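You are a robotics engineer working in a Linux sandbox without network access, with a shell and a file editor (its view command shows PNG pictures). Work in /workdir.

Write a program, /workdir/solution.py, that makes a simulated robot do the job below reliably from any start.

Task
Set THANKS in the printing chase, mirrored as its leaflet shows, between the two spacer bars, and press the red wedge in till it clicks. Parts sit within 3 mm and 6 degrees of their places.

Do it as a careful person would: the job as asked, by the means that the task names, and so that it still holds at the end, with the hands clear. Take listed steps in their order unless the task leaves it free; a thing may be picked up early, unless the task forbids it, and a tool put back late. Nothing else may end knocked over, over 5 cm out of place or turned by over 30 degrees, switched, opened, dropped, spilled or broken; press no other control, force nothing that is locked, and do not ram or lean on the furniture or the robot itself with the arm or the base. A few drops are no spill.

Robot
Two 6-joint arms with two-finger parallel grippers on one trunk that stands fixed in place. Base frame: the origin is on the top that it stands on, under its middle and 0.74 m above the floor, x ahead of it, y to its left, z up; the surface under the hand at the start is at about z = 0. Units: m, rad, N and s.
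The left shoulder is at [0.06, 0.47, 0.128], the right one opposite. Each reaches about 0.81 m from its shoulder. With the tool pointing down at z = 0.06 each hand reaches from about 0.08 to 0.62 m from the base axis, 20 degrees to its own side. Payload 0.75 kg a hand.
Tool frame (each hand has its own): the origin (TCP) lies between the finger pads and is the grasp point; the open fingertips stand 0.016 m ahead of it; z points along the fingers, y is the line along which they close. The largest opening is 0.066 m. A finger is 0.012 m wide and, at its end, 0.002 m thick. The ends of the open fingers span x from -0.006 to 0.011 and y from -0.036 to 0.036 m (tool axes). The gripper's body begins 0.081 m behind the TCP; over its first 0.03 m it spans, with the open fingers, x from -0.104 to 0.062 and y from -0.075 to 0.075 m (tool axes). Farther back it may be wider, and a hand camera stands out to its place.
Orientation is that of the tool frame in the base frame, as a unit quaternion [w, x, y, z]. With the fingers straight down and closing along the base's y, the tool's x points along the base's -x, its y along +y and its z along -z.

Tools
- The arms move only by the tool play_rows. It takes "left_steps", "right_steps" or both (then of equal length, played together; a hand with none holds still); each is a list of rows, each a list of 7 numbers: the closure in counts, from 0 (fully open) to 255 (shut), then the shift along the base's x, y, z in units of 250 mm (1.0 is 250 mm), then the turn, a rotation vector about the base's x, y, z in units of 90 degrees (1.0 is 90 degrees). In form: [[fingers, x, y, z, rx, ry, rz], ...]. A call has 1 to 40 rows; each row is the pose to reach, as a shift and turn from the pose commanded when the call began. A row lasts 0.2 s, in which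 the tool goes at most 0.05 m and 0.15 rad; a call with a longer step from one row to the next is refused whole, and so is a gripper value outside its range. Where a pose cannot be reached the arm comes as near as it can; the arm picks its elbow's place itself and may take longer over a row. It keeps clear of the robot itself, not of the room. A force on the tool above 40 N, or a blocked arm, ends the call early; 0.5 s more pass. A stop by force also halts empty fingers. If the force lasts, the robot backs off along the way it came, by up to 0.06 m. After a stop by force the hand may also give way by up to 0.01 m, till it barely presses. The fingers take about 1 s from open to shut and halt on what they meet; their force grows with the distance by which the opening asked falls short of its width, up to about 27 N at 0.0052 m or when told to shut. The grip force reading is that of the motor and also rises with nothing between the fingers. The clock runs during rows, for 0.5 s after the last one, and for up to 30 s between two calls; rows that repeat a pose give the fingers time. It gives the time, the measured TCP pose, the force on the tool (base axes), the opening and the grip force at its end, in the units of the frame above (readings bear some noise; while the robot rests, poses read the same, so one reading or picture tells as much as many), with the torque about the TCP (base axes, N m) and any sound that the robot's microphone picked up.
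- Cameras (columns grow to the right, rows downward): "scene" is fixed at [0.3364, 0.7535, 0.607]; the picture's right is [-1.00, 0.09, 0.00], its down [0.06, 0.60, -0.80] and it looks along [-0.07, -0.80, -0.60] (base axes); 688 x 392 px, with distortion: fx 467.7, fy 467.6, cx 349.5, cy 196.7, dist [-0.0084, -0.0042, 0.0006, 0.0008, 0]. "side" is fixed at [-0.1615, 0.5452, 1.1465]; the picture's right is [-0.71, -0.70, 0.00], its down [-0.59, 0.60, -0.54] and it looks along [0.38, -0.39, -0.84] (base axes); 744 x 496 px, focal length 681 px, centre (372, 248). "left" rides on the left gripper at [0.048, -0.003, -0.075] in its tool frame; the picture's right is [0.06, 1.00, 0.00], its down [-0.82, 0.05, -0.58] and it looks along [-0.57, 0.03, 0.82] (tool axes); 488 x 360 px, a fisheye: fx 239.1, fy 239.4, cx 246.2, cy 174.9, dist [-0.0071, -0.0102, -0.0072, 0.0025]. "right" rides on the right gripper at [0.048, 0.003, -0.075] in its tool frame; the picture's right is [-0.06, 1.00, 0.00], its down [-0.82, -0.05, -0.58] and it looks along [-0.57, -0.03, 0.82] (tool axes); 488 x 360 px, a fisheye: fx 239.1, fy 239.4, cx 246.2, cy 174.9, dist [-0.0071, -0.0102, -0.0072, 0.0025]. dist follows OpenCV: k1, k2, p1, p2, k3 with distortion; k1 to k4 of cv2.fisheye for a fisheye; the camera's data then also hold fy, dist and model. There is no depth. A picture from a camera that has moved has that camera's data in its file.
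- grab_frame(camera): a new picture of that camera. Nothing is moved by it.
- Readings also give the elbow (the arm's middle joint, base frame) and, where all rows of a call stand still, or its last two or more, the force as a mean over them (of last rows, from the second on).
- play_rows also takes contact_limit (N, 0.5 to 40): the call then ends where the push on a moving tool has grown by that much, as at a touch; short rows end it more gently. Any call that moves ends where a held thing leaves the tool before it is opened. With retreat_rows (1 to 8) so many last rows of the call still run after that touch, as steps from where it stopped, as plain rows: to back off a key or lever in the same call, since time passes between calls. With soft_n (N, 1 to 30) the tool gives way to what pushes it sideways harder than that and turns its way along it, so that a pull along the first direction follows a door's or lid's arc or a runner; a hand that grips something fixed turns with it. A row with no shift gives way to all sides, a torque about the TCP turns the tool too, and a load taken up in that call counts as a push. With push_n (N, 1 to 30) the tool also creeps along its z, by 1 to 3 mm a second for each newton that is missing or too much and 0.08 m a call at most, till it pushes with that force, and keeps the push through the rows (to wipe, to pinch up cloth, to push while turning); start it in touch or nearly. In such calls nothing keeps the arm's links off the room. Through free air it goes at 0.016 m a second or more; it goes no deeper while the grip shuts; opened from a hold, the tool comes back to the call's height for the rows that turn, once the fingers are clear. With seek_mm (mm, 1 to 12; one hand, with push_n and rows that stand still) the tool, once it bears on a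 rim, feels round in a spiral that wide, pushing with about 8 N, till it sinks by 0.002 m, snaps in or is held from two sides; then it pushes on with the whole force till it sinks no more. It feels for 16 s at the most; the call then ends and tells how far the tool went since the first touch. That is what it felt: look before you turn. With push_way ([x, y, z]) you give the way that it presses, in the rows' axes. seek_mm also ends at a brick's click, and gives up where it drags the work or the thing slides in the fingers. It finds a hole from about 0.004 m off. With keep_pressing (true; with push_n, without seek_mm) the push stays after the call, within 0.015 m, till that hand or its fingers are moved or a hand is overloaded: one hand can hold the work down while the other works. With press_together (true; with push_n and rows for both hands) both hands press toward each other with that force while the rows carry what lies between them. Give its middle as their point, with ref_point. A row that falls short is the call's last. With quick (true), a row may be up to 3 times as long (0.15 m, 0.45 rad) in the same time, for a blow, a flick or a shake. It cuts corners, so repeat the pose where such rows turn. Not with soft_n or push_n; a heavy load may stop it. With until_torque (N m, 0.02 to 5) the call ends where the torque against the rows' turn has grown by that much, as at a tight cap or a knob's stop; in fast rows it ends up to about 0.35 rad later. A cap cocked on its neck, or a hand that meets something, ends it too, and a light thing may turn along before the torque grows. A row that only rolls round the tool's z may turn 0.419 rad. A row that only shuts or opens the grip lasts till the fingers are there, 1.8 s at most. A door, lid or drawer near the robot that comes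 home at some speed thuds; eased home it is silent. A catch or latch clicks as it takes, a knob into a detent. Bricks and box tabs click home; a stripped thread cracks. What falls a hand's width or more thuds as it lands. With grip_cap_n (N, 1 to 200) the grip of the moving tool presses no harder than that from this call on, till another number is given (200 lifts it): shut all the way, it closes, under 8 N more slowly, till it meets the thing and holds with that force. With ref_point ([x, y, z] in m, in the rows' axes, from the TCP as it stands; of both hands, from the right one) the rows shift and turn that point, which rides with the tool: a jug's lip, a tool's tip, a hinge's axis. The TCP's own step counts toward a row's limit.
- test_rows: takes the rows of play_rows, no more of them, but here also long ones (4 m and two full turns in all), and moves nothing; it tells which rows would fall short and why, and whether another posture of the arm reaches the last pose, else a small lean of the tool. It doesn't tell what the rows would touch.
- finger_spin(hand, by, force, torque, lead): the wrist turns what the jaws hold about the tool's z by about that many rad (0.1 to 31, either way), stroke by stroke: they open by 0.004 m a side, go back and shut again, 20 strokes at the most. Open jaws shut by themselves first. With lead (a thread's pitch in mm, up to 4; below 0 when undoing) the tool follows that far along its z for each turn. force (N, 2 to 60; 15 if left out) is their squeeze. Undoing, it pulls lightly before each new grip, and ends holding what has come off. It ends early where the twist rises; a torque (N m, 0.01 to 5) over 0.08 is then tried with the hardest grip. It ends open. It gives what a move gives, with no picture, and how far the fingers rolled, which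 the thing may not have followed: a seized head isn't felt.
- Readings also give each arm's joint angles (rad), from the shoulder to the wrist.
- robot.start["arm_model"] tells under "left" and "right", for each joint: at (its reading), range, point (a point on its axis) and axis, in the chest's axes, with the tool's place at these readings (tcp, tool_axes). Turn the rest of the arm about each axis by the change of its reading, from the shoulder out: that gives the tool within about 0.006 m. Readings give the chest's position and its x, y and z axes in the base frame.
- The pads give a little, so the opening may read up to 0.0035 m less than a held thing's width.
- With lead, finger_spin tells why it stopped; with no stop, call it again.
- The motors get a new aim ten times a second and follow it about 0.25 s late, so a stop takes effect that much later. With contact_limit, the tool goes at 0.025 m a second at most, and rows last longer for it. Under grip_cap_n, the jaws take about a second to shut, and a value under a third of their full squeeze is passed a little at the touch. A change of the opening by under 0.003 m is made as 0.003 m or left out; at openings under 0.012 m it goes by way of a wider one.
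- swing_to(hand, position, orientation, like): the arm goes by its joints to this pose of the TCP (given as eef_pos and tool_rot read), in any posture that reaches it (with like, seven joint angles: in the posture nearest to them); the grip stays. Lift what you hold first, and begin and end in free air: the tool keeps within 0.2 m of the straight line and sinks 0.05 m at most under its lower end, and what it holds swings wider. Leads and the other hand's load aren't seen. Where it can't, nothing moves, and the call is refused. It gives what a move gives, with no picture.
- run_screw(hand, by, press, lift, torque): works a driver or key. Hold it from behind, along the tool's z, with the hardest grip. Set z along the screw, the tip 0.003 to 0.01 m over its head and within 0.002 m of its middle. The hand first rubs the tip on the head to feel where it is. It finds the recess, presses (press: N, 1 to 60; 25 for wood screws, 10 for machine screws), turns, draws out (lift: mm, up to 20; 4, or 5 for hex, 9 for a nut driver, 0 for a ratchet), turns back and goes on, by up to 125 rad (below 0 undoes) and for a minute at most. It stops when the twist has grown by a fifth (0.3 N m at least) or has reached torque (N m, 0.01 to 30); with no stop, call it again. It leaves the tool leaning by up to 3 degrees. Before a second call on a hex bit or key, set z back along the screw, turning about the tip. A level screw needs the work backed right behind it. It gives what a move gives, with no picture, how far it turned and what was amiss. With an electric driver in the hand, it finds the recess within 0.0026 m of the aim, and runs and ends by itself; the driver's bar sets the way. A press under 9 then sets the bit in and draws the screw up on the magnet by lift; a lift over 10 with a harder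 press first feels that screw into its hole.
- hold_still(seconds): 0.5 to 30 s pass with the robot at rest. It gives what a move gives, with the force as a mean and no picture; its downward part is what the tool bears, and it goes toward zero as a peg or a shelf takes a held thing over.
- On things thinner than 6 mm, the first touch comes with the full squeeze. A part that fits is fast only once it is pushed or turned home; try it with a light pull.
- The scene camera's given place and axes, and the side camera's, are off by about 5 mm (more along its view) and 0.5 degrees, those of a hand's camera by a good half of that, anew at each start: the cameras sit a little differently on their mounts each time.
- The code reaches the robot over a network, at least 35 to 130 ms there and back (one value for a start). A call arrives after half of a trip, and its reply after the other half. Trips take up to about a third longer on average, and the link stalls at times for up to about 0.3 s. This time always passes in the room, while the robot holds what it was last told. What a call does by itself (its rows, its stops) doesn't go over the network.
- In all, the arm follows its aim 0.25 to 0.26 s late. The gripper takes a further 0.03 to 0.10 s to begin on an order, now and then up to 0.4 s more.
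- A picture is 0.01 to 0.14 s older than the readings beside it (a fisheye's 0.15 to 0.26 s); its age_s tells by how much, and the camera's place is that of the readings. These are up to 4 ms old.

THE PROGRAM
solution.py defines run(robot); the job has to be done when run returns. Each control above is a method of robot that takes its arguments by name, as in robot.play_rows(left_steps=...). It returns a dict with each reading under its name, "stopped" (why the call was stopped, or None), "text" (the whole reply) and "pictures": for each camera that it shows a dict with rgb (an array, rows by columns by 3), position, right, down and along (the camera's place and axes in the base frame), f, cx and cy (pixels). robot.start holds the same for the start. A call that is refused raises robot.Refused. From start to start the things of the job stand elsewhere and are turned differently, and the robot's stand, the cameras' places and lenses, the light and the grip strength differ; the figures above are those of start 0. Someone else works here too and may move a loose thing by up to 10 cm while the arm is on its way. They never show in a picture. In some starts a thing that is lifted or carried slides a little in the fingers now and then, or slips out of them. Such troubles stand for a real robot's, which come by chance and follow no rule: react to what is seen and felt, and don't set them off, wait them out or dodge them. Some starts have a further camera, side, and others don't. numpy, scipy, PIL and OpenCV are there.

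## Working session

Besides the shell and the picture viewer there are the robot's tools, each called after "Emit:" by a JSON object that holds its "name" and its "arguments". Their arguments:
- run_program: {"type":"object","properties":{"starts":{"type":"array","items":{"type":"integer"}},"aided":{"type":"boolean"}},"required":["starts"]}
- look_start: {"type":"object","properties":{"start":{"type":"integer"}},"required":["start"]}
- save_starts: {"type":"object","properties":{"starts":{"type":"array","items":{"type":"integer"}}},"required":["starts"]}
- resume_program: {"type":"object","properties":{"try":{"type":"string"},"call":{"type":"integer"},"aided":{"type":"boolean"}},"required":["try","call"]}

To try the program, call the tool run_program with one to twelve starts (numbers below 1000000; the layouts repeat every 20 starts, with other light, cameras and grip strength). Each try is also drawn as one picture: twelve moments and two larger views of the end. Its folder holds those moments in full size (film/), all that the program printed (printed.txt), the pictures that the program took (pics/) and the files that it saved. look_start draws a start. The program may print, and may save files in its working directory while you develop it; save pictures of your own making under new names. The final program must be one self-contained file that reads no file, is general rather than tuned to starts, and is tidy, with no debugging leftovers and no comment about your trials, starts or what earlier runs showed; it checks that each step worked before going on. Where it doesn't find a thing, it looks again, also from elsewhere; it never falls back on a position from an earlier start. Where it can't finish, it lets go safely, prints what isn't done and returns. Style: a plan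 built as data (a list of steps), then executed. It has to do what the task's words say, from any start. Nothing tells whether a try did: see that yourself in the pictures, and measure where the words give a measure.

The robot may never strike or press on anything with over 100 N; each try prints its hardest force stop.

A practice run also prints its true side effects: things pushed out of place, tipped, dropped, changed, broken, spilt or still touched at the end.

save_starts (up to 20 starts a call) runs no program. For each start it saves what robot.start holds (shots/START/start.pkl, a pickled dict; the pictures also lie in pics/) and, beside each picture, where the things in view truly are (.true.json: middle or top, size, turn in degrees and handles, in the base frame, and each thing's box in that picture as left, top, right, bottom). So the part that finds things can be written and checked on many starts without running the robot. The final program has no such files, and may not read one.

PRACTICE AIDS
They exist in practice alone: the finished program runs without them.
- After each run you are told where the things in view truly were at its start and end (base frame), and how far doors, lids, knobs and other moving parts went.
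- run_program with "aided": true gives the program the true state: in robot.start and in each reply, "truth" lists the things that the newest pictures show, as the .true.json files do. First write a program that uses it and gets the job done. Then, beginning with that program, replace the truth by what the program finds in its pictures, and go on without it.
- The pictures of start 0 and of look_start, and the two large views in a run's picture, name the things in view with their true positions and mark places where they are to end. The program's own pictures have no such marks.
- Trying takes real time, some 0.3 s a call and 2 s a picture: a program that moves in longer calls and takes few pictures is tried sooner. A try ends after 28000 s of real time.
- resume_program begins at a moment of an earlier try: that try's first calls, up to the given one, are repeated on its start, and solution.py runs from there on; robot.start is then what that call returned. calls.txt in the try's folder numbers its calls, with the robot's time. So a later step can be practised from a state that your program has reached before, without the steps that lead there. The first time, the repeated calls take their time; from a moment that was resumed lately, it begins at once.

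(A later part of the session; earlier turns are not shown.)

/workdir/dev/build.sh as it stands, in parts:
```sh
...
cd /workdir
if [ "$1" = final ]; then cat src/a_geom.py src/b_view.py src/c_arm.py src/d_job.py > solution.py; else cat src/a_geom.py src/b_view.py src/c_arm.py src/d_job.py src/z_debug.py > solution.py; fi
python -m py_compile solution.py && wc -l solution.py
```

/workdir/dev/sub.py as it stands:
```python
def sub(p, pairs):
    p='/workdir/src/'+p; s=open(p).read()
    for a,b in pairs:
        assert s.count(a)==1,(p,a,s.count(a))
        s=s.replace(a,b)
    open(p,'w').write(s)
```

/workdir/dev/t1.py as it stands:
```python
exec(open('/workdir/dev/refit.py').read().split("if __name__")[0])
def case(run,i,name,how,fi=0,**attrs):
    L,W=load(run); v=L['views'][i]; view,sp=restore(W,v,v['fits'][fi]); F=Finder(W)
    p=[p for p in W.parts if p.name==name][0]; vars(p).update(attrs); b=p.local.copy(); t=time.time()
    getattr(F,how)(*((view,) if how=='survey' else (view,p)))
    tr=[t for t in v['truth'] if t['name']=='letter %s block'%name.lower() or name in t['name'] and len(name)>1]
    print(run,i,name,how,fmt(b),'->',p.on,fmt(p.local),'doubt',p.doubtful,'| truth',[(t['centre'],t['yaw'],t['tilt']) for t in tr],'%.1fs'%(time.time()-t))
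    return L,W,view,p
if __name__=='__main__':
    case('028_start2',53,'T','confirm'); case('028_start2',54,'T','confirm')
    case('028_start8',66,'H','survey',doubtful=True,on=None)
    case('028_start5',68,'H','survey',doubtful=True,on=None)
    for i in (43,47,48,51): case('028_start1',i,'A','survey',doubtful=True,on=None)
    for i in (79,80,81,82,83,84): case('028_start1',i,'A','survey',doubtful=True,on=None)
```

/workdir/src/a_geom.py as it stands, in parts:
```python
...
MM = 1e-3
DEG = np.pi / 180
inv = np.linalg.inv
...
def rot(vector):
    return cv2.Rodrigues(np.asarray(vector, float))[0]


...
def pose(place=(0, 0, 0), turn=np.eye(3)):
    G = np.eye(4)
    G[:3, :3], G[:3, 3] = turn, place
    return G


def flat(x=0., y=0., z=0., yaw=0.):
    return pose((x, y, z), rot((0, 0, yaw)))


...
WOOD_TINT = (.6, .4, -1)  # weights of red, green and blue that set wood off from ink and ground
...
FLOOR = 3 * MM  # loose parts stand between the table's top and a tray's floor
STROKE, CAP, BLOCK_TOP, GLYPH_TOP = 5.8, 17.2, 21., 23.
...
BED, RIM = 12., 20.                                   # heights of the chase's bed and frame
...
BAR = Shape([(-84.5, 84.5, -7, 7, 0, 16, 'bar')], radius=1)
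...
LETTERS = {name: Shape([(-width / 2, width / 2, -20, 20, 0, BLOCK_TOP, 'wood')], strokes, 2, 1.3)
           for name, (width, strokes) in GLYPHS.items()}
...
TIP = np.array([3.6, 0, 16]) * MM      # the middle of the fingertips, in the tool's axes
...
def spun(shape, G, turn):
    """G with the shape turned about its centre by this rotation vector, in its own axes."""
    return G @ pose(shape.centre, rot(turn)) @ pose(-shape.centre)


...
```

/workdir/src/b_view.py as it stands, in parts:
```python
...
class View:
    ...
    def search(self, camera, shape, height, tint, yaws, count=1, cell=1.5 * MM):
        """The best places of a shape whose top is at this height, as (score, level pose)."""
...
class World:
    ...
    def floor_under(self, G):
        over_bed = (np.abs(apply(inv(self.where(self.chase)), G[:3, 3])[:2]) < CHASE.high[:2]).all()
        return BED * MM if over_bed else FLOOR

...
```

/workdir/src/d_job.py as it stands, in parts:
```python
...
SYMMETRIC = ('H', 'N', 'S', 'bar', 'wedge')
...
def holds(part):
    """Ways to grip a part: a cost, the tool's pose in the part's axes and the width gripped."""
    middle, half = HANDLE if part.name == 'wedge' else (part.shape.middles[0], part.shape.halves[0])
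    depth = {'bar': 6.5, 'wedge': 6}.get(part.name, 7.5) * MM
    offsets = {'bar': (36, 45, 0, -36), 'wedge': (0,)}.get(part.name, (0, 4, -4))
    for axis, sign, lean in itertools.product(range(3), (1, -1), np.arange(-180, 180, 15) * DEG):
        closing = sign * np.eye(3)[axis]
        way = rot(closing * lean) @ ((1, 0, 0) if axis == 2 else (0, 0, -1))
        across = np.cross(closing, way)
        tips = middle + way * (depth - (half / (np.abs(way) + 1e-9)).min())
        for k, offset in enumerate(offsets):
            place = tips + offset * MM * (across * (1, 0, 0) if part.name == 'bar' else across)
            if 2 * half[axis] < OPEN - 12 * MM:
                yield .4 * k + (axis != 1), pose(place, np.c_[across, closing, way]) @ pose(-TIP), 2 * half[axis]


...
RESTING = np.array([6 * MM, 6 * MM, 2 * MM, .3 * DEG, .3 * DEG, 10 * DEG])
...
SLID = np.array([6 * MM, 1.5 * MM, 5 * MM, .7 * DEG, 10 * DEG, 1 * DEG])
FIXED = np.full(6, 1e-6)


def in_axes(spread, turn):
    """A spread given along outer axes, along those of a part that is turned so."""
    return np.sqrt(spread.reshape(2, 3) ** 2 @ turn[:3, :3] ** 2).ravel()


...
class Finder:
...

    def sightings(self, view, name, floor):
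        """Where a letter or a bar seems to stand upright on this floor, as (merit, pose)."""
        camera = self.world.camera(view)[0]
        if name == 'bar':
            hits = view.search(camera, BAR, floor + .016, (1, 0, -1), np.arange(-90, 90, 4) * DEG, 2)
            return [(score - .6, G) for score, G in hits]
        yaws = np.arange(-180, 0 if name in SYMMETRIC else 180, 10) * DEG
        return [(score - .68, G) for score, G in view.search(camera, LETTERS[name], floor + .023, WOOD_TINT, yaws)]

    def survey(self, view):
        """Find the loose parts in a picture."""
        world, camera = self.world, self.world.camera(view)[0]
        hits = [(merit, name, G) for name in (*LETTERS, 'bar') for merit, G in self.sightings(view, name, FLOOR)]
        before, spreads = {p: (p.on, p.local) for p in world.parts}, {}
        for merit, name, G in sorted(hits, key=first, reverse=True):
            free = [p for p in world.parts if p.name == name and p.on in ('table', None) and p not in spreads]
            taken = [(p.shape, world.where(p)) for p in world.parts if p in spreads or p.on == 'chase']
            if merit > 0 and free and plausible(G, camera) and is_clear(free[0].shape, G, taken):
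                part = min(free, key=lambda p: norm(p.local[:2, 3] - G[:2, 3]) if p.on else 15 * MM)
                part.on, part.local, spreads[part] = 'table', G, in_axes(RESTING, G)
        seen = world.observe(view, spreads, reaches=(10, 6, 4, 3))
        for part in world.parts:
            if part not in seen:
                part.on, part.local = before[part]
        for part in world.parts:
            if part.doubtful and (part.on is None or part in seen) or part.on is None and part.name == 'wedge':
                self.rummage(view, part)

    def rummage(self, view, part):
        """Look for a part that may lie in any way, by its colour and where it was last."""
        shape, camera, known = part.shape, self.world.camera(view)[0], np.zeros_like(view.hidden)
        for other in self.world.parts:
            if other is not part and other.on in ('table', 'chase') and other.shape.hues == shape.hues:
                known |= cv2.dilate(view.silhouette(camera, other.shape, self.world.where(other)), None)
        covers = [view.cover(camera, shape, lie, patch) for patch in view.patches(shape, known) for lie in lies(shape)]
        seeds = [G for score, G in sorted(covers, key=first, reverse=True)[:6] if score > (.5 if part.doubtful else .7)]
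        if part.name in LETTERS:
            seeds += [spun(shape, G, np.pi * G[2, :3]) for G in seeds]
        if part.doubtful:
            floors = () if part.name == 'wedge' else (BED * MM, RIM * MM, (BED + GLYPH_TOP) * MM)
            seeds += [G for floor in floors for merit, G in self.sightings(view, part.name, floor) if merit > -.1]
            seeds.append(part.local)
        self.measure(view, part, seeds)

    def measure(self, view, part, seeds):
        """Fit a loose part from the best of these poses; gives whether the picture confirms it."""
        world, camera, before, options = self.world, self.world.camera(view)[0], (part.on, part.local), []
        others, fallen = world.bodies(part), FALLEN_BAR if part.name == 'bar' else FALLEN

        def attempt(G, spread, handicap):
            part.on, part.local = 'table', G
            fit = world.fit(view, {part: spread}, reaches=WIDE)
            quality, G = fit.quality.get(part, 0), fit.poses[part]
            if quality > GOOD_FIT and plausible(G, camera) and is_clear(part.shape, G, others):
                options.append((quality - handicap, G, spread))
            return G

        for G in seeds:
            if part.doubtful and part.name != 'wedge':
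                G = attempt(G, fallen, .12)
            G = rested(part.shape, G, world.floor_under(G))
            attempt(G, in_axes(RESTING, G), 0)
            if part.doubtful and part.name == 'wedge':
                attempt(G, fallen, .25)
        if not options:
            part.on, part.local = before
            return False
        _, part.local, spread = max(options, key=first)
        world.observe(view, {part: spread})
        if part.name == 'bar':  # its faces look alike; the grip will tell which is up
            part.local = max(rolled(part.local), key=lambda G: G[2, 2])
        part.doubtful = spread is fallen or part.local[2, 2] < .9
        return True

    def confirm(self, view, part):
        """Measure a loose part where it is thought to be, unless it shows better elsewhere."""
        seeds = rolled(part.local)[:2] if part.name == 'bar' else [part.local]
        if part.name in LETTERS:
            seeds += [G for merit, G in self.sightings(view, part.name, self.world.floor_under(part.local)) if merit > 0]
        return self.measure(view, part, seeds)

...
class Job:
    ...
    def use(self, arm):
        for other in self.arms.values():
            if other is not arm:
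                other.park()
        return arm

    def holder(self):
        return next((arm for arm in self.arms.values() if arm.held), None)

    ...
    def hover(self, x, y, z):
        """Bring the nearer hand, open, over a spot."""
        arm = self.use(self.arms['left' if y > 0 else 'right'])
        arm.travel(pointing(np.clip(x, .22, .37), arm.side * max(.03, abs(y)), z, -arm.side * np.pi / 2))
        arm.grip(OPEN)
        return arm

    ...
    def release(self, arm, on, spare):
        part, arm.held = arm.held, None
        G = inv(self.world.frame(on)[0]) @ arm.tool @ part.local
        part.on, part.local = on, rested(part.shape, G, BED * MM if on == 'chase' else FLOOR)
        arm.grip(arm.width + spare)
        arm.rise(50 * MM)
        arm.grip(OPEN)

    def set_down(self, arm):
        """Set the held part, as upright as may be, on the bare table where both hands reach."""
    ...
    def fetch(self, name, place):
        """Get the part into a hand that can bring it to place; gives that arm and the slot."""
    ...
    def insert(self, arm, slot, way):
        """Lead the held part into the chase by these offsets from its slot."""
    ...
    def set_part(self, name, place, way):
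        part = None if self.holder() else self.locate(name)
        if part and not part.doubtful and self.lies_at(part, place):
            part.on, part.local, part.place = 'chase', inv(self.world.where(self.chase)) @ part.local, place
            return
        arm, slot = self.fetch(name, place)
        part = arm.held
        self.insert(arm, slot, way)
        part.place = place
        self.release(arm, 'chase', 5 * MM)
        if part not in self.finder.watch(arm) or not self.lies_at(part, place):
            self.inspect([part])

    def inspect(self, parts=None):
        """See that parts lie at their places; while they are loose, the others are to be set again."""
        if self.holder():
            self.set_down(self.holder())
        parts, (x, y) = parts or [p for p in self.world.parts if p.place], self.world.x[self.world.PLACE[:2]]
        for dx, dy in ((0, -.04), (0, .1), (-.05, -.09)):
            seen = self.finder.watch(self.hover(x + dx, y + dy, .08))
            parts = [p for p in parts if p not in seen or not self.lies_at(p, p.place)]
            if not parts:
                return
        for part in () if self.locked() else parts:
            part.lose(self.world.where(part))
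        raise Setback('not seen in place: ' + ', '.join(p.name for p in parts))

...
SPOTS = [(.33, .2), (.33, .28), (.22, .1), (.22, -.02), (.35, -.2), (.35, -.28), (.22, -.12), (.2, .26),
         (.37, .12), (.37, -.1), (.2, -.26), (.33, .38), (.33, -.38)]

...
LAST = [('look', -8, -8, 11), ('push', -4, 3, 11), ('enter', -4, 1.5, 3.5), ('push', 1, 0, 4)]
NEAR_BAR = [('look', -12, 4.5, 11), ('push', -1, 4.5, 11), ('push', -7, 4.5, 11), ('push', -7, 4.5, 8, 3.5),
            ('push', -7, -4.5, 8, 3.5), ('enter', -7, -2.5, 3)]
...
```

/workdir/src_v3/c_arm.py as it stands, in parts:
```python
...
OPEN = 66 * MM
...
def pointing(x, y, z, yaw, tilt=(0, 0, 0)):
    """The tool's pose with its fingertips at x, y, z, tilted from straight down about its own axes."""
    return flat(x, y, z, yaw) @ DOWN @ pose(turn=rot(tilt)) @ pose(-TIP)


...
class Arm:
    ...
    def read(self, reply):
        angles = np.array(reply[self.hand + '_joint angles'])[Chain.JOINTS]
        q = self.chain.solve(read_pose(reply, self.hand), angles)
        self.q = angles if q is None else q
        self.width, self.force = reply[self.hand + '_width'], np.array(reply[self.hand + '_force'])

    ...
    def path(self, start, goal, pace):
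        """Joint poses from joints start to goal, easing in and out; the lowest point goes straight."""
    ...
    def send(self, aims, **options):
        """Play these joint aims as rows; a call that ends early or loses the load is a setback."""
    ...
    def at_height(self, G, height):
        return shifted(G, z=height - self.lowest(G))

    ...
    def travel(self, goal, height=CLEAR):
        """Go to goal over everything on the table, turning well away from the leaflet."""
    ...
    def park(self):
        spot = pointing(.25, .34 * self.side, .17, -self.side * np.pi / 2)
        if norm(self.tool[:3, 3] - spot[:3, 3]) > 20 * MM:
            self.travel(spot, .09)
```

View /workdir/tmp/a.png

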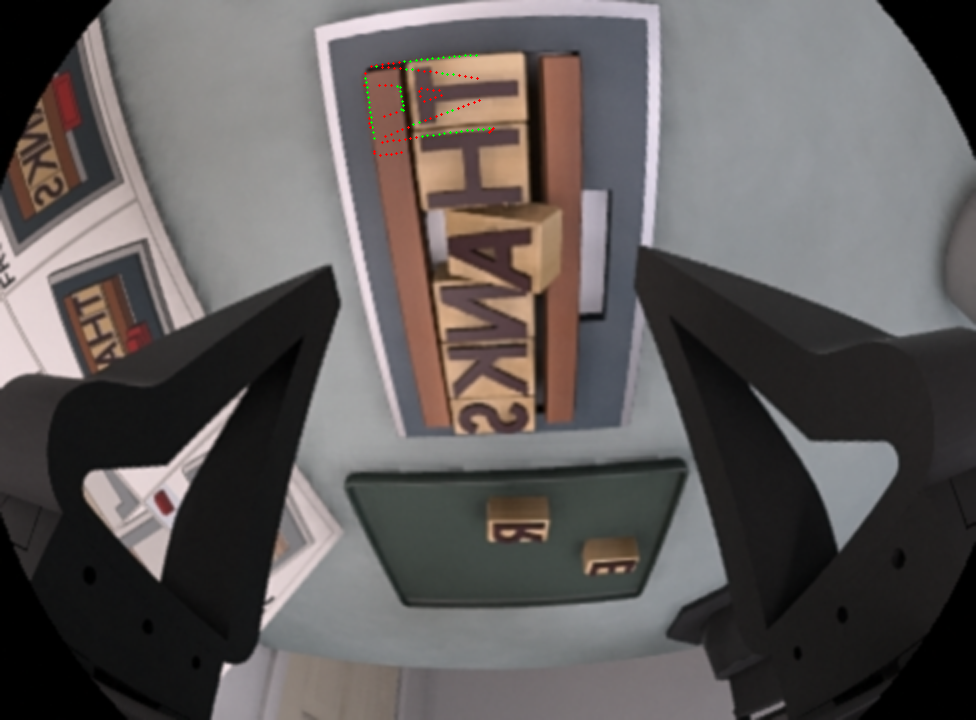

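```bash
cd /workdir; python - <<'EOF'
exec(open('/workdir/dev/sub.py').read())
s=open('/workdir/src/d_job.py').read()
a=s.index("    def sightings("); b=s.index("    def survey(")
s=s[:a]+'''    def sightings(self, view, name, ground):
        """Where a letter or a bar seems to stand on a ground with this pose, as (merit, pose)."""
        camera = inv(ground) @ self.world.camera(view)[0]
        if name == 'bar':
            hits = view.search(camera, BAR, BAR.high[2], (1, 0, -1), np.arange(-90, 90, 4) * DEG, 2)
            return [(score - .6, ground @ G) for score, G in hits]
        yaws = np.arange(-180, 0 if name in SYMMETRIC else 180, 10) * DEG
        hits = view.search(camera, LETTERS[name], GLYPH_TOP * MM, WOOD_TINT, yaws)
        return [(score - .68, ground @ G) for score, G in hits]

'''+s[b:]
open('/workdir/src/d_job.py','w').write(s)
sub('d_job.py',[
("""        hits = [(merit, name, G) for name in (*LETTERS, 'bar') for merit, G in self.sightings(view, name, FLOOR)]
""","""        hits = [(*hit, name) for name in (*LETTERS, 'bar') for hit in self.sightings(view, name, flat(z=FLOOR))]
"""),
("for merit, name, G in sorted(hits, key=first, reverse=True):","for merit, G, name in sorted(hits, key=first, reverse=True):"),
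("""        if part.name in LETTERS:
            seeds += [spun(shape, G, np.pi * G[2, :3]) for G in seeds]
        if part.doubtful:
            floors = () if part.name == 'wedge' else (BED * MM, RIM * MM, (BED + GLYPH_TOP) * MM)
            seeds += [G for floor in floors for merit, G in self.sightings(view, part.name, floor) if merit > -.1]
            seeds.append(part.local)
        self.measure(view, part, seeds)
""","""        grounds = [flat(z=z * MM) for z in (BED, RIM, BED + GLYPH_TOP) if part.name != 'wedge']
        if part.name in LETTERS:
            seeds += [spun(shape, G, np.pi * G[2, :3]) for G in seeds]
            grounds += [pose((*part.local[:2, 3], RIM * MM), rot(axis * 25 * DEG)) for axis in COMPASS]
        if part.doubtful:
            hits = [hit for ground in grounds for hit in self.sightings(view, part.name, ground)]
            seeds += [part.local] + [G for merit, G in sorted(hits, key=first, reverse=True)[:5] if merit > -.2]
        self.measure(view, part, seeds)
"""),
("""            seeds += [G for merit, G in self.sightings(view, part.name, self.world.floor_under(part.local)) if merit > 0]
""","""            ground = flat(z=self.world.floor_under(part.local))
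            seeds += [G for merit, G in self.sightings(view, part.name, ground) if merit > 0]
"""),
("""FIXED = np.full(6, 1e-6)
""","""FIXED = np.full(6, 1e-6)
COMPASS = [rot((0, 0, k * np.pi / 4))[0] for k in range(8)]
"""),
# looks toward the trunk
("""        \"\"\"Bring the nearer hand, open, over a spot.\"\"\"
        arm = self.use(self.arms['left' if y > 0 else 'right'])
        arm.travel(pointing(np.clip(x, .22, .37), arm.side * max(.03, abs(y)), z, -arm.side * np.pi / 2))
""","""        \"\"\"Bring the nearer hand, open, over a spot; its camera faces the trunk if the spot is close to that.\"\"\"
        arm = self.use(self.arms['left' if y > 0 else 'right'])
        yaw = -arm.side * (170 if x < .17 else 90) * DEG
        arm.travel(pointing(np.clip(x, .22, .37), arm.side * max(.03, abs(y)), z, yaw))
"""),
("""         (.37, .12), (.37, -.1), (.2, -.26), (.33, .38), (.33, -.38)]""",
"""         (.37, .12), (.37, -.1), (.2, -.26), (.13, .04), (.13, .2), (.13, -.12), (.33, .38), (.33, -.38)]"""),
# shallow holds
("""    depth = {'bar': 6.5, 'wedge': 6}.get(part.name, 7.5) * MM
    offsets = {'bar': (36, 45, 0, -36), 'wedge': (0,)}.get(part.name, (0, 4, -4))
""","""    spots = {'bar': [(36, 6.5), (45, 6.5), (0, 6.5), (-36, 6.5)],  # along the fingers' width, and depth
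             'wedge': [(0, 6)]}.get(part.name, [(0, 7.5), (4, 7.5), (-4, 7.5), (0, 4.5)])
"""),
("""        tips = middle + way * (depth - (half / (np.abs(way) + 1e-9)).min())
        for k, offset in enumerate(offsets):
            place = tips + offset * MM * (across * (1, 0, 0) if part.name == 'bar' else across)
            if 2 * half[axis] < OPEN - 12 * MM:
                yield .4 * k + (axis != 1), pose(place, np.c_[across, closing, way]) @ pose(-TIP), 2 * half[axis]
""","""        surface = middle - way * (half / (np.abs(way) + 1e-9)).min()
        for k, (offset, depth) in enumerate(spots):
            tips = surface + (depth * way + offset * across * ((1, 0, 0) if part.name == 'bar' else 1)) * MM
            if 2 * half[axis] < OPEN - 12 * MM:
                cost = .4 * k + (axis != 1) + 6 * (depth < 5)
                yield cost, pose(tips, np.c_[across, closing, way]) @ pose(-TIP), 2 * half[axis]
"""),
("""        arm, slot = self.fetch(name, place)
        part = arm.held
        self.insert(arm, slot, way)
""","""        arm, slot = self.fetch(name, place)
        part = arm.held
        hemmed_in = any(p.place and p.place[0] == place[0] and p.place[1] < place[1] for p in self.world.parts)
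        self.insert(arm, slot, BETWEEN if hemmed_in else way)
"""),
("""NEAR_BAR = [""","""BETWEEN = [('look', -4, -6, 32), ('push', -4, -6, 20, -20), ('push', -4, 0, 20, -20), ('push', -4, 0, 30),
           ('push', -4, 3, 20, 20), ('push', -4, -2.5, 20, 20), ('look', -4, -1.3, 27), ('enter', -4, -1.3, 4),
           ('push', 1, 0, 4)]
NEAR_BAR = ["""),
("""        if self.holder():
            self.set_down(self.holder())
        for arm in self.arms.values():
            arm.park()
""","""        \"\"\"Put down what is still held, if need be on whatever lies below, and take the hands away.\"\"\"
        arm = self.holder()
        if arm:
            try:
                self.set_down(arm)
            except Setback:
                arm.send(arm.path(arm.q, arm.at_height(arm.tool, 0), 8 * MM), contact_limit=8)
                if arm.held:
                    self.release(arm, 'table', 8 * MM)
        for arm in self.arms.values():
            arm.park()
"""),
])
EOF
sed -i "s/    for i in (43,47.*//; s/for i in (79,80,81,82,83,84)/for i in (43,47,79,82)/" dev/t1.py; python dev/t1.py; dev/build.sh
```

```text
028_start2 53 T confirm (259.1 199.3 3.0 y92.3 t0.0) -> table (270.0 201.2 4.8 y-87.8 t0.0) doubt False | truth [([0.269, 0.199, 0.016], -88.0, 0)] 0.3s
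028_start2 54 T confirm (261.7 200.9 3.0 y92.5 t0.0) -> table (270.2 201.0 4.1 y-88.1 t0.2) doubt False | truth [([0.269, 0.199, 0.016], -88.0, 0)] 0.2s
028_start8 66 H survey (347.1 -134.9 5.0 y-90.0 t0.0) -> table (347.2 -136.7 10.6 y-89.8 t0.1) doubt False | truth [([0.347, -0.137, 0.024], -90.0, 0)] 8.1s
028_start5 68 H survey (152.0 0.3 68.5 y0.8 t175.3) -> table (133.7 12.0 1.0 y-90.4 t0.0) doubt False | truth [([0.133, 0.013, 0.012], -90.0, 0)] 8.5s
028_start1 43 A survey (338.7 -6.4 48.8 y-89.7 t0.2) -> table (338.6 -32.6 24.4 y-86.9 t90.2) doubt True | truth [([0.346, -0.024, 0.026], -81.0, 90)] 10.6s
028_start1 47 A survey (185.7 -2.9 3.0 y-89.8 t0.0) -> table (188.3 -16.2 22.9 y88.7 t179.7) doubt True | truth [([0.197, -0.016, 0.012], -92.0, 180)] 4.1s
028_start1 79 A survey (341.2 -2.4 12.0 y-89.6 t0.0) -> table (341.5 -2.6 11.0 y90.0 t0.1) doubt False | truth [([0.35, -0.004, 0.024], 90.0, 0)] 11.1s
028_start1 82 A survey (334.2 -3.6 50.6 y-71.8 t0.5) -> table (336.7 -1.6 12.1 y-102.8 t0.0) doubt False | truth [([0.34, -0.004, 0.031], -92.0, 29)] 10.6s
1598 solution.py
```

```bash
cd /workdir; python - <<'EOF'
exec(open('/workdir/dev/sub.py').read())
sub('d_job.py',[
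("""        def attempt(G, spread, handicap):
""","""        def attempt(G, spread, handicap=0):
"""),
("""                options.append((quality - handicap, G, spread))
""","""                plainly_aslant = part.name in LETTERS and np.abs(G[2, :3]).max() < np.cos(15 * DEG)
                options.append((quality - handicap / (4 if plainly_aslant else 1), G, spread))
"""),
("attempt(G, in_axes(RESTING, G), 0)","attempt(G, in_axes(RESTING, G))"),
])
EOF
python dev/t1.py; dev/build.sh
```

```text
028_start2 53 T confirm (259.1 199.3 3.0 y92.3 t0.0) -> table (270.0 201.2 4.8 y-87.8 t0.0) doubt False | truth [([0.269, 0.199, 0.016], -88.0, 0)] 0.3s
028_start2 54 T confirm (261.7 200.9 3.0 y92.5 t0.0) -> table (270.2 201.0 4.1 y-88.1 t0.2) doubt False | truth [([0.269, 0.199, 0.016], -88.0, 0)] 0.2s
028_start8 66 H survey (347.1 -134.9 5.0 y-90.0 t0.0) -> table (347.2 -136.7 10.6 y-89.8 t0.1) doubt False | truth [([0.347, -0.137, 0.024], -90.0, 0)] 8.0s
028_start5 68 H survey (152.0 0.3 68.5 y0.8 t175.3) -> table (133.7 12.0 1.0 y-90.4 t0.0) doubt False | truth [([0.133, 0.013, 0.012], -90.0, 0)] 8.0s
028_start1 43 A survey (338.7 -6.4 48.8 y-89.7 t0.2) -> table (338.6 -32.6 24.4 y-86.9 t90.2) doubt True | truth [([0.346, -0.024, 0.026], -81.0, 90)] 10.0s
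028_start1 47 A survey (185.7 -2.9 3.0 y-89.8 t0.0) -> table (188.3 -16.2 22.9 y88.7 t179.7) doubt True | truth [([0.197, -0.016, 0.012], -92.0, 180)] 4.4s
028_start1 79 A survey (341.2 -2.4 12.0 y-89.6 t0.0) -> table (341.5 -2.6 11.0 y90.0 t0.1) doubt False | truth [([0.35, -0.004, 0.024], 90.0, 0)] 10.8s
028_start1 82 A survey (334.2 -3.6 50.6 y-71.8 t0.5) -> table (325.1 -4.4 22.4 y-90.6 t29.2) doubt True | truth [([0.34, -0.004, 0.031], -92.0, 29)] 9.8s
1599 solution.py
```

Emit:
{"name": "run_program", "arguments": {"starts": [1,2,3,10,11,12,13,14,15,16], "aided": true}}

```text
start 1: the program ran to its end; ended at 556 s after 329 calls; force stops 0; side effects: none; picture: runs/029_start1/film.png
truly, at the start (base frame, m): letter s block middle [0.335, 0.308, 0.016], turned -107.0 degrees; letter k block middle [0.278, 0.333, 0.016], turned -97.0 degrees; letter n block middle [0.326, 0.253, 0.016], turned -106.0 degrees; letter a block middle [0.42, 0.252, 0.016], turned -176.0 degrees; letter h block middle [0.397, 0.18, 0.016], turned -92.0 degrees; letter t block middle [0.196, 0.059, 0.012], turned -158.0 degrees; spacer bar middle [0.338, -0.161, 0.012], turned -3.0 degrees; spacer bar middle [0.336, -0.207, 0.012], turned -3.0 degrees; locking wedge middle [0.333, -0.255, 0.021], turned -3.0 degrees; printing chase middle [0.34, 0.01, 0.01], turned -90.0 degrees; letter r block middle [0.34, 0.199, 0.016], turned -94.0 degrees; letter e block middle [0.269, 0.26, 0.016], turned -94.0 degrees; type tray middle [0.34, 0.26, 0.006], turned -90.0 degrees; spacer tray middle [0.335, -0.209, 0.006], turned -93.0 degrees; type leaflet middle [0.6, 0.036, 0.133], turned -82.0 degrees
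truly, at the end (base frame, m): letter s block middle [0.35, 0.084, 0.024], turned -90.0 degrees; letter k block middle [0.35, 0.056, 0.024], turned -90.0 degrees; letter n block middle [0.351, 0.025, 0.024], turned -90.0 degrees; letter a block middle [0.351, -0.004, 0.024], turned -90.0 degrees; letter h block middle [0.351, -0.034, 0.024], turned -90.0 degrees; letter t block middle [0.351, -0.062, 0.024], turned -90.0 degrees; spacer bar middle [0.378, 0.011, 0.02], turned 90.0 degrees; spacer bar middle [0.324, 0.01, 0.02], turned 90.0 degrees; locking wedge middle [0.306, 0.01, 0.029], turned 90.0 degrees; letter e block middle [0.269, 0.26, 0.016], turned -94.0 degrees; folded cream t-shirt middle [0.305, -0.455, 0.031], turned -89.0 degrees; type tray middle [0.34, 0.26, 0.006], turned -90.0 degrees; folded cream t-shirt middle [0.315, -0.451, 0.01], turned -91.0 degrees; letter r block middle [0.34, 0.199, 0.016], turned -94.0 degrees; spacer tray middle [0.335, -0.209, 0.006], turned -93.0 degrees; printing chase middle [0.34, 0.01, 0.01], turned -90.0 degrees
Done.

start 2: the program ran to its end; ended at 661 s after 407 calls; force stops 0; side effects: none; picture: runs/029_start2/film.png
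truly, at the start (base frame, m): letter s block middle [0.34, 0.321, 0.016], turned -92.0 degrees; letter k block middle [0.269, 0.321, 0.016], turned -87.0 degrees; letter n block middle [0.402, 0.214, 0.016], turned 30.0 degrees; letter a block middle [0.401, 0.298, 0.016], turned -22.0 degrees; letter h block middle [0.34, 0.26, 0.016], turned -87.0 degrees; letter t block middle [0.269, 0.199, 0.016], turned -88.0 degrees; spacer bar middle [0.344, -0.181, 0.012], turned -5.0 degrees; spacer bar middle [0.34, -0.227, 0.012], turned -5.0 degrees; locking wedge middle [0.336, -0.275, 0.021], turned -5.0 degrees; type tray middle [0.34, 0.26, 0.006], turned -90.0 degrees; letter r block middle [0.34, 0.199, 0.016], turned -94.0 degrees; printing chase middle [0.34, 0.01, 0.01], turned -90.0 degrees; letter e block middle [0.269, 0.26, 0.016], turned -94.0 degrees; spacer tray middle [0.34, -0.229, 0.006], turned -95.0 degrees; type leaflet middle [0.61, -0.015, 0.133], turned -92.0 degrees; folded cream t-shirt middle [0.305, -0.455, 0.031], turned -89.0 degrees
truly, at the end (base frame, m): letter s block middle [0.35, 0.084, 0.024], turned -90.0 degrees; letter k block middle [0.35, 0.056, 0.024], turned -90.0 degrees; letter n block middle [0.35, 0.025, 0.024], turned 90.0 degrees; letter a block middle [0.351, -0.004, 0.024], turned -90.0 degrees; letter h block middle [0.351, -0.034, 0.024], turned -90.0 degrees; letter t block middle [0.351, -0.063, 0.024], turned -90.0 degrees; spacer bar middle [0.378, 0.011, 0.02], turned 90.0 degrees; spacer bar middle [0.324, 0.01, 0.02], turned 90.0 degrees; locking wedge middle [0.306, 0.01, 0.029], turned 89.0 degrees; letter e block middle [0.269, 0.26, 0.016], turned -94.0 degrees; folded cream t-shirt middle [0.305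, -0.455, 0.031], turned -89.0 degrees; folded cream t-shirt middle [0.315, -0.451, 0.01], turned -91.0 degrees; type tray middle [0.34, 0.26, 0.006], turned -90.0 degrees; spacer tray middle [0.34, -0.229, 0.006], turned -95.0 degrees; letter r block middle [0.34, 0.199, 0.016], turned -94.0 degrees; printing chase middle [0.34, 0.01, 0.01], turned -90.0 degrees
set the near bar: bar did not go in
Done.

start 3: the program ran to its end; ended at 818 s after 441 calls; force stops 0; side effects: none; picture: runs/029_start3/film.png
truly, at the start (base frame, m): letter s block middle [0.432, 0.138, 0.012], turned 179.0 degrees; letter k block middle [0.253, 0.311, 0.016], turned -85.0 degrees; letter n block middle [0.412, 0.22, 0.016], turned 138.0 degrees; letter a block middle [0.348, 0.317, 0.016], turned 106.0 degrees; letter h block middle [0.413, 0.317, 0.016], turned -21.0 degrees; letter t block middle [0.269, 0.199, 0.016], turned -88.0 degrees; spacer bar middle [0.326, -0.158, 0.012], turned -7.0 degrees; spacer bar middle [0.32, -0.204, 0.012], turned -7.0 degrees; locking wedge middle [0.315, -0.252, 0.021], turned -7.0 degrees; letter r block middle [0.34, 0.199, 0.016], turned -94.0 degrees; printing chase middle [0.34, 0.01, 0.01], turned -90.0 degrees; letter e block middle [0.269, 0.26, 0.016], turned -94.0 degrees; type tray middle [0.34, 0.26, 0.006], turned -90.0 degrees; spacer tray middle [0.32, -0.206, 0.006], turned -97.0 degrees; type leaflet middle [0.6, -0.024, 0.133], turned -93.0 degrees; truffle tray middle [0.607, -0.106, 0.566], turned -90.0 degrees
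truly, at the end (base frame, m): letter s block middle [0.351, 0.084, 0.024], turned -90.0 degrees; letter k block middle [0.351, 0.056, 0.024], turned -90.0 degrees; letter n block middle [0.351, 0.025, 0.024], turned 90.0 degrees; letter a block middle [0.351, -0.004, 0.024], turned -90.0 degrees; letter h block middle [0.351, -0.034, 0.024], turned -90.0 degrees; letter t block middle [0.351, -0.062, 0.024], turned -90.0 degrees; spacer bar middle [0.378, 0.011, 0.02], turned 90.0 degrees; spacer bar middle [0.324, 0.009, 0.02], turned 90.0 degrees; locking wedge middle [0.306, 0.01, 0.029], turned 90.0 degrees; letter e block middle [0.269, 0.26, 0.016], turned -94.0 degrees; folded cream t-shirt middle [0.305, -0.455, 0.031], turned -89.0 degrees; type tray middle [0.34, 0.26, 0.006], turned -90.0 degrees; folded cream t-shirt middle [0.315, -0.451, 0.01], turned -91.0 degrees; letter r block middle [0.34, 0.199, 0.016], turned -94.0 degrees; spacer tray middle [0.32, -0.206, 0.006], turned -97.0 degrees; printing chase middle [0.34, 0.01, 0.01], turned -90.0 degrees
press the wedge in: wedge is not where it was
Done.

start 10: the program ran to its end; ended at 672 s after 414 calls; force stops 0; side effects: none; picture: runs/029_start10/film.png
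truly, at the start (base frame, m): letter s block middle [0.336, 0.276, 0.016], turned -91.0 degrees; letter k block middle [0.265, 0.275, 0.016], turned -86.0 degrees; letter n block middle [0.407, 0.216, 0.016], turned -91.0 degrees; letter a block middle [0.407, 0.277, 0.016], turned -87.0 degrees; letter h block middle [0.336, 0.215, 0.016], turned -86.0 degrees; letter t block middle [0.266, 0.153, 0.016], turned -87.0 degrees; spacer bar middle [0.356, -0.232, 0.012], turned -3.0 degrees; spacer bar middle [0.354, -0.278, 0.012], turned -3.0 degrees; locking wedge middle [0.351, -0.326, 0.021], turned -3.0 degrees; letter r block middle [0.337, 0.154, 0.016], turned -93.0 degrees; printing chase middle [0.34, -0.04, 0.01], turned -90.0 degrees; letter e block middle [0.265, 0.214, 0.016], turned -93.0 degrees; type tray middle [0.336, 0.215, 0.006], turned -89.0 degrees; spacer tray middle [0.353, -0.28, 0.006], turned -93.0 degrees; type leaflet middle [0.594, 0.026, 0.133], turned -87.0 degrees; truffle tray middle [0.607, -0.156, 0.566], turned -90.0 degrees
truly, at the end (base frame, m): letter s block middle [0.351, 0.034, 0.024], turned -90.0 degrees; letter k block middle [0.351, 0.006, 0.024], turned -90.0 degrees; letter n block middle [0.351, -0.025, 0.024], turned -90.0 degrees; letter a block middle [0.351, -0.054, 0.024], turned -90.0 degrees; letter h block middle [0.351, -0.083, 0.024], turned -90.0 degrees; letter t block middle [0.351, -0.112, 0.024], turned -90.0 degrees; spacer bar middle [0.378, -0.04, 0.02], turned 90.0 degrees; spacer bar middle [0.324, -0.04, 0.02], turned 90.0 degrees; locking wedge middle [0.306, -0.04, 0.029], turned 90.0 degrees; letter e block middle [0.265, 0.214, 0.016], turned -93.0 degrees; spacer tray middle [0.353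, -0.28, 0.006], turned -93.0 degrees; folded cream t-shirt middle [0.305, -0.505, 0.031], turned -89.0 degrees; type tray middle [0.336, 0.215, 0.006], turned -89.0 degrees; folded cream t-shirt middle [0.315, -0.501, 0.01], turned -91.0 degrees; letter r block middle [0.337, 0.154, 0.016], turned -93.0 degrees; printing chase middle [0.34, -0.04, 0.01], turned -90.0 degrees
Done.

start 11: the program ran to its end; ended at 611 s after 379 calls; force stops 0; side effects: none; picture: runs/029_start11/film.png
truly, at the start (base frame, m): letter s block middle [0.334, 0.302, 0.016], turned -90.0 degrees; letter k block middle [0.263, 0.3, 0.016], turned -85.0 degrees; letter n block middle [0.394, 0.279, 0.016], turned 12.0 degrees; letter a block middle [0.414, 0.191, 0.016], turned -162.0 degrees; letter h block middle [0.32, 0.243, 0.016], turned 180.0 degrees; letter t block middle [0.205, 0.066, 0.012], turned -27.0 degrees; spacer bar middle [0.343, -0.161, 0.012], turned -177.0 degrees; spacer bar middle [0.337, -0.216, 0.012], turned 1.0 degrees; locking wedge middle [0.338, -0.264, 0.021], turned 1.0 degrees; type tray middle [0.336, 0.241, 0.006], turned -88.0 degrees; printing chase middle [0.34, 0.01, 0.01], turned -90.0 degrees; letter r block middle [0.338, 0.18, 0.016], turned -92.0 degrees; letter e block middle [0.265, 0.239, 0.016], turned -92.0 degrees; spacer tray middle [0.337, -0.218, 0.006], turned -89.0 degrees; type leaflet middle [0.576, 0.104, 0.133], turned -89.0 degrees; folded cream t-shirt middle [0.305, -0.455, 0.031], turned -89.0 degrees
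truly, at the end (base frame, m): letter s block middle [0.351, 0.084, 0.024], turned -90.0 degrees; letter k block middle [0.351, 0.056, 0.024], turned -90.0 degrees; letter n block middle [0.351, 0.025, 0.024], turned 90.0 degrees; letter a block middle [0.351, -0.004, 0.024], turned -90.0 degrees; letter h block middle [0.351, -0.034, 0.024], turned -90.0 degrees; letter t block middle [0.351, -0.063, 0.024], turned -90.0 degrees; spacer bar middle [0.378, 0.011, 0.02], turned -90.0 degrees; spacer bar middle [0.324, 0.009, 0.02], turned 90.0 degrees; locking wedge middle [0.306, 0.01, 0.029], turned 90.0 degrees; letter e block middle [0.265, 0.239, 0.016], turned -92.0 degrees; folded cream t-shirt middle [0.305, -0.455, 0.031], turned -89.0 degrees; folded cream t-shirt middle [0.315, -0.451, 0.01], turned -91.0 degrees; type tray middle [0.336, 0.241, 0.006], turned -88.0 degrees; spacer tray middle [0.337, -0.218, 0.006], turned -89.0 degrees; letter r block middle [0.338, 0.18, 0.016], turned -92.0 degrees; printing chase middle [0.34, 0.01, 0.01], turned -90.0 degrees
Done.

start 12: the program ran to its end; ended at 837 s after 508 calls; force stops 0; side effects: none; picture: runs/029_start12/film.png
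truly, at the start (base frame, m): letter s block middle [0.34, 0.221, 0.016], turned -92.0 degrees; letter k block middle [0.347, 0.159, 0.016], turned 21.0 degrees; letter n block middle [0.411, 0.16, 0.016], turned -92.0 degrees; letter a block middle [0.419, 0.232, 0.016], turned 165.0 degrees; letter h block middle [0.405, 0.095, 0.016], turned 145.0 degrees; letter t block middle [0.269, 0.099, 0.016], turned -88.0 degrees; spacer bar middle [0.323, -0.254, 0.012], turned 3.0 degrees; spacer bar middle [0.325, -0.3, 0.012], turned 3.0 degrees; locking wedge middle [0.327, -0.348, 0.021], turned 3.0 degrees; letter r block middle [0.34, 0.099, 0.016], turned -94.0 degrees; letter e block middle [0.269, 0.16, 0.016], turned -94.0 degrees; type tray middle [0.34, 0.16, 0.006], turned -90.0 degrees; printing chase middle [0.34, -0.09, 0.01], turned -90.0 degrees; spacer tray middle [0.325, -0.302, 0.006], turned -87.0 degrees; type leaflet middle [0.588, -0.015, 0.133], turned -88.0 degrees
truly, at the end (base frame, m): letter s block middle [0.351, -0.016, 0.024], turned -90.0 degrees; letter k block middle [0.351, -0.044, 0.024], turned -90.0 degrees; letter n block middle [0.351, -0.075, 0.024], turned -90.0 degrees; letter a block middle [0.351, -0.104, 0.024], turned -90.0 degrees; letter h block middle [0.351, -0.133, 0.024], turned 90.0 degrees; letter t block middle [0.351, -0.162, 0.024], turned -90.0 degrees; spacer bar middle [0.378, -0.089, 0.02], turned 90.0 degrees; spacer bar middle [0.324, -0.09, 0.02], turned 90.0 degrees; locking wedge middle [0.306, -0.09, 0.029], turned 90.0 degrees; spacer tray middle [0.325, -0.302, 0.006], turned -87.0 degrees; letter e block middle [0.269, 0.16, 0.016], turned -94.0 degrees; type tray middle [0.34, 0.16,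 0.006], turned -90.0 degrees; folded cream t-shirt middle [0.305, -0.555, 0.031], turned -89.0 degrees; folded cream t-shirt middle [0.315, -0.551, 0.01], turned -91.0 degrees; letter r block middle [0.34, 0.099, 0.016], turned -94.0 degrees; printing chase middle [0.34, -0.09, 0.01], turned -90.0 degrees
press the wedge in: wedge is not where it was
Done.

start 13: the program ran to its end; ended at 659 s after 387 calls; force stops 0; side effects: none; picture: runs/029_start13/film.png
truly, at the start (base frame, m): letter s block middle [0.404, 0.271, 0.016], turned -126.0 degrees; letter k block middle [0.256, 0.318, 0.016], turned -86.0 degrees; letter n block middle [0.39, 0.199, 0.016], turned 91.0 degrees; letter a block middle [0.398, 0.321, 0.016], turned -87.0 degrees; letter h block middle [0.329, 0.258, 0.016], turned -86.0 degrees; letter t block middle [0.259, 0.196, 0.016], turned -87.0 degrees; spacer bar middle [0.339, -0.161, 0.012], turned -1.0 degrees; spacer bar middle [0.322, -0.195, 0.012], turned 180.0 degrees; locking wedge middle [0.337, -0.255, 0.021], turned -1.0 degrees; spacer tray middle [0.338, -0.209, 0.006], turned -91.0 degrees; printing chase middle [0.34, 0.01, 0.01], turned -90.0 degrees; letter r block middle [0.33, 0.197, 0.016], turned -93.0 degrees; letter e block middle [0.258, 0.257, 0.016], turned -93.0 degrees; type tray middle [0.329, 0.258, 0.006], turned -89.0 degrees; type leaflet middle [0.589, 0.067, 0.133], turned -85.0 degrees; folded cream t-shirt middle [0.305, -0.455, 0.031], turned -89.0 degrees
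truly, at the end (base frame, m): letter s block middle [0.35, 0.084, 0.024], turned -90.0 degrees; letter k block middle [0.35, 0.056, 0.024], turned -90.0 degrees; letter n block middle [0.351, 0.025, 0.024], turned 90.0 degrees; letter a block middle [0.351, -0.004, 0.024], turned -90.0 degrees; letter h block middle [0.351, -0.033, 0.024], turned -90.0 degrees; letter t block middle [0.351, -0.062, 0.024], turned -90.0 degrees; spacer bar middle [0.378, 0.011, 0.02], turned 90.0 degrees; spacer bar middle [0.324, 0.009, 0.02], turned -90.0 degrees; locking wedge middle [0.306, 0.01, 0.029], turned 90.0 degrees; letter e block middle [0.258, 0.257, 0.016], turned -93.0 degrees; folded cream t-shirt middle [0.305, -0.455, 0.031], turned -89.0 degrees; type tray middle [0.329, 0.258, 0.006], turned -89.0 degrees; folded cream t-shirt middle [0.315, -0.451, 0.01], turned -91.0 degrees; letter r block middle [0.33, 0.197, 0.016], turned -93.0 degrees; spacer tray middle [0.338, -0.209, 0.006], turned -91.0 degrees; printing chase middle [0.34, 0.01, 0.01], turned -90.0 degrees
press the wedge in: wedge is not where it was
Done.

start 14: the program ran to its end; ended at 2154 s after 1490 calls; force stops 0; side effects: none; picture: runs/029_start14/film.png
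truly, at the start (base frame, m): letter s block middle [0.34, 0.221, 0.016], turned -92.0 degrees; letter k block middle [0.269, 0.221, 0.016], turned -87.0 degrees; letter n block middle [0.398, 0.164, 0.016], turned 22.0 degrees; letter a block middle [0.411, 0.221, 0.016], turned -88.0 degrees; letter h block middle [0.401, 0.091, 0.016], turned 179.0 degrees; letter t block middle [0.213, -0.037, 0.012], turned -133.0 degrees; spacer bar middle [0.346, -0.254, 0.012], turned 4.0 degrees; spacer bar middle [0.349, -0.3, 0.012], turned 4.0 degrees; locking wedge middle [0.352, -0.348, 0.021], turned 4.0 degrees; letter r block middle [0.34, 0.099, 0.016], turned -94.0 degrees; printing chase middle [0.34, -0.09, 0.01], turned -90.0 degrees; letter e block middle [0.269, 0.16, 0.016], turned -94.0 degrees; type tray middle [0.34, 0.16, 0.006], turned -90.0 degrees; spacer tray middle [0.349, -0.302, 0.006], turned -86.0 degrees; type leaflet middle [0.601, -0.079, 0.133], turned -95.0 degrees; folded cream t-shirt middle [0.305, -0.555, 0.031], turned -89.0 degrees
truly, at the end (base frame, m): letter s block middle [0.351, -0.016, 0.024], turned -90.0 degrees; letter k block middle [0.351, -0.044, 0.024], turned -90.0 degrees; letter n block middle [0.351, -0.075, 0.024], turned 90.0 degrees; letter a block middle [0.351, -0.104, 0.024], turned -90.0 degrees; letter h block middle [0.351, -0.133, 0.024], turned -90.0 degrees; letter t block middle [0.351, -0.162, 0.024], turned -90.0 degrees; spacer bar middle [0.378, -0.09, 0.02], turned 90.0 degrees; spacer bar middle [0.324, -0.09, 0.02], turned 90.0 degrees; locking wedge middle [0.306, -0.09, 0.029], turned 90.0 degrees; spacer tray middle [0.349, -0.302, 0.006], turned -86.0 degrees; letter e block middle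 [0.269, 0.16, 0.016], turned -94.0 degrees; type tray middle [0.34, 0.16, 0.006], turned -90.0 degrees; folded cream t-shirt middle [0.305, -0.555, 0.031], turned -89.0 degrees; folded cream t-shirt middle [0.315, -0.551, 0.01], turned -91.0 degrees; letter r block middle [0.34, 0.099, 0.016], turned -94.0 degrees; printing chase middle [0.34, -0.09, 0.01], turned -90.0 degrees
set K: the right arm stopped: out of reach
set K: the right arm stopped: out of reach
set N: the right arm stopped: out of reach
set N: the right arm stopped: out of reach
set N: N could not be taken the right way
set N: the right arm stopped: out of reach
set N: the right arm stopped: out of reach
set A: the right arm stopped: out of reach
set A: the right arm stopped: out of reach
set H: H could not be taken the right way
set H: H could not be taken the right way
set H: the right arm stopped: out of reach
set H: the right arm stopped: out of reach
set H: the right arm stopped: out of reach
Done.

start 15: the program ran to its end; ended at 675 s after 399 calls; force stops 0; side effects: none; picture: runs/029_start15/film.png
truly, at the start (base frame, m): letter s block middle [0.43, 0.333, 0.016], turned -36.0 degrees; letter k block middle [0.269, 0.321, 0.016], turned -87.0 degrees; letter n block middle [0.411, 0.26, 0.016], turned -92.0 degrees; letter a block middle [0.333, 0.253, 0.016], turned 63.0 degrees; letter h block middle [0.399, 0.208, 0.016], turned 100.0 degrees; letter t block middle [0.176, 0.249, 0.012], turned -154.0 degrees; spacer bar middle [0.338, -0.165, 0.012], turned 0.0 degrees; spacer bar middle [0.338, -0.211, 0.012], turned 0.0 degrees; locking wedge middle [0.338, -0.259, 0.021], turned 0.0 degrees; letter r block middle [0.34, 0.199, 0.016], turned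 -94.0 degrees; letter e block middle [0.269, 0.26, 0.016], turned -94.0 degrees; spacer tray middle [0.338, -0.213, 0.006], turned -90.0 degrees; printing chase middle [0.34, 0.01, 0.01], turned -90.0 degrees; type tray middle [0.34, 0.26, 0.006], turned -90.0 degrees; type leaflet middle [0.578, 0.04, 0.133], turned -89.0 degrees; folded cream t-shirt middle [0.305, -0.455, 0.031], turned -89.0 degrees
truly, at the end (base frame, m): letter s block middle [0.35, 0.084, 0.024], turned -90.0 degrees; letter k block middle [0.35, 0.056, 0.024], turned -90.0 degrees; letter n block middle [0.351, 0.025, 0.024], turned -90.0 degrees; letter a block middle [0.351, -0.004, 0.024], turned -90.0 degrees; letter h block middle [0.351, -0.034, 0.024], turned 90.0 degrees; letter t block middle [0.351, -0.062, 0.024], turned -90.0 degrees; spacer bar middle [0.378, 0.01, 0.02], turned 90.0 degrees; spacer bar middle [0.324, 0.01, 0.02], turned 90.0 degrees; locking wedge middle [0.306, 0.01, 0.029], turned 90.0 degrees; letter e block middle [0.269, 0.26, 0.016], turned -94.0 degrees; folded cream t-shirt middle [0.305, -0.455, 0.031], turned -89.0 degrees; type tray middle [0.34, 0.26, 0.006], turned -90.0 degrees; folded cream t-shirt middle [0.315, -0.451, 0.01], turned -91.0 degrees; spacer tray middle [0.338, -0.213, 0.006], turned -90.0 degrees; letter r block middle [0.34, 0.199, 0.016], turned -94.0 degrees; printing chase middle [0.34, 0.01, 0.01], turned -90.0 degrees
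Done.

start 16: the program ran to its end; ended at 697 s after 404 calls; force stops 0; side effects: none; picture: runs/029_start16/film.png
truly, at the start (base frame, m): letter s block middle [0.34, 0.271, 0.016], turned -92.0 degrees; letter k block middle [0.269, 0.271, 0.016], turned -87.0 degrees; letter n block middle [0.418, 0.139, 0.016], turned -138.0 degrees; letter a block middle [0.411, 0.271, 0.016], turned -88.0 degrees; letter h block middle [0.34, 0.21, 0.016], turned -87.0 degrees; letter t block middle [0.17, 0.21, 0.012], turned 40.0 degrees; spacer bar middle [0.341, -0.224, 0.012], turned -2.0 degrees; spacer bar middle [0.34, -0.27, 0.012], turned -2.0 degrees; locking wedge middle [0.338, -0.318, 0.021], turned -2.0 degrees; letter r block middle [0.34, 0.149, 0.016], turned -94.0 degrees; letter e block middle [0.269, 0.21, 0.016], turned -94.0 degrees; type tray middle [0.34, 0.21, 0.006], turned -90.0 degrees; printing chase middle [0.34, -0.04, 0.01], turned -90.0 degrees; spacer tray middle [0.34, -0.272, 0.006], turned -92.0 degrees; type leaflet middle [0.58, -0.071, 0.133], turned -92.0 degrees; folded cream t-shirt middle [0.305, -0.505, 0.031], turned -89.0 degrees
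truly, at the end (base frame, m): letter s block middle [0.351, 0.034, 0.024], turned -90.0 degrees; letter k block middle [0.351, 0.006, 0.024], turned -90.0 degrees; letter n block middle [0.351, -0.025, 0.024], turned -90.0 degrees; letter a block middle [0.351, -0.054, 0.024], turned -90.0 degrees; letter h block middle [0.351, -0.084, 0.024], turned -90.0 degrees; letter t block middle [0.351, -0.113, 0.024], turned -90.0 degrees; spacer bar middle [0.378, -0.04, 0.02], turned 90.0 degrees; spacer bar middle [0.324, -0.041, 0.02], turned 90.0 degrees; locking wedge middle [0.306, -0.04, 0.029], turned 90.0 degrees; letter e block middle [0.269, 0.21, 0.016], turned -94.0 degrees; spacer tray middle [0.34, -0.272, 0.006], turned -92.0 degrees; type tray middle [0.34, 0.21, 0.006], turned -90.0 degrees; folded cream t-shirt middle [0.305, -0.505, 0.031], turned -89.0 degrees; folded cream t-shirt middle [0.315, -0.501, 0.01], turned -91.0 degrees; letter r block middle [0.34, 0.149, 0.016], turned -94.0 degrees; printing chase middle [0.34, -0.04, 0.01], turned -90.0 degrees
Done.
```

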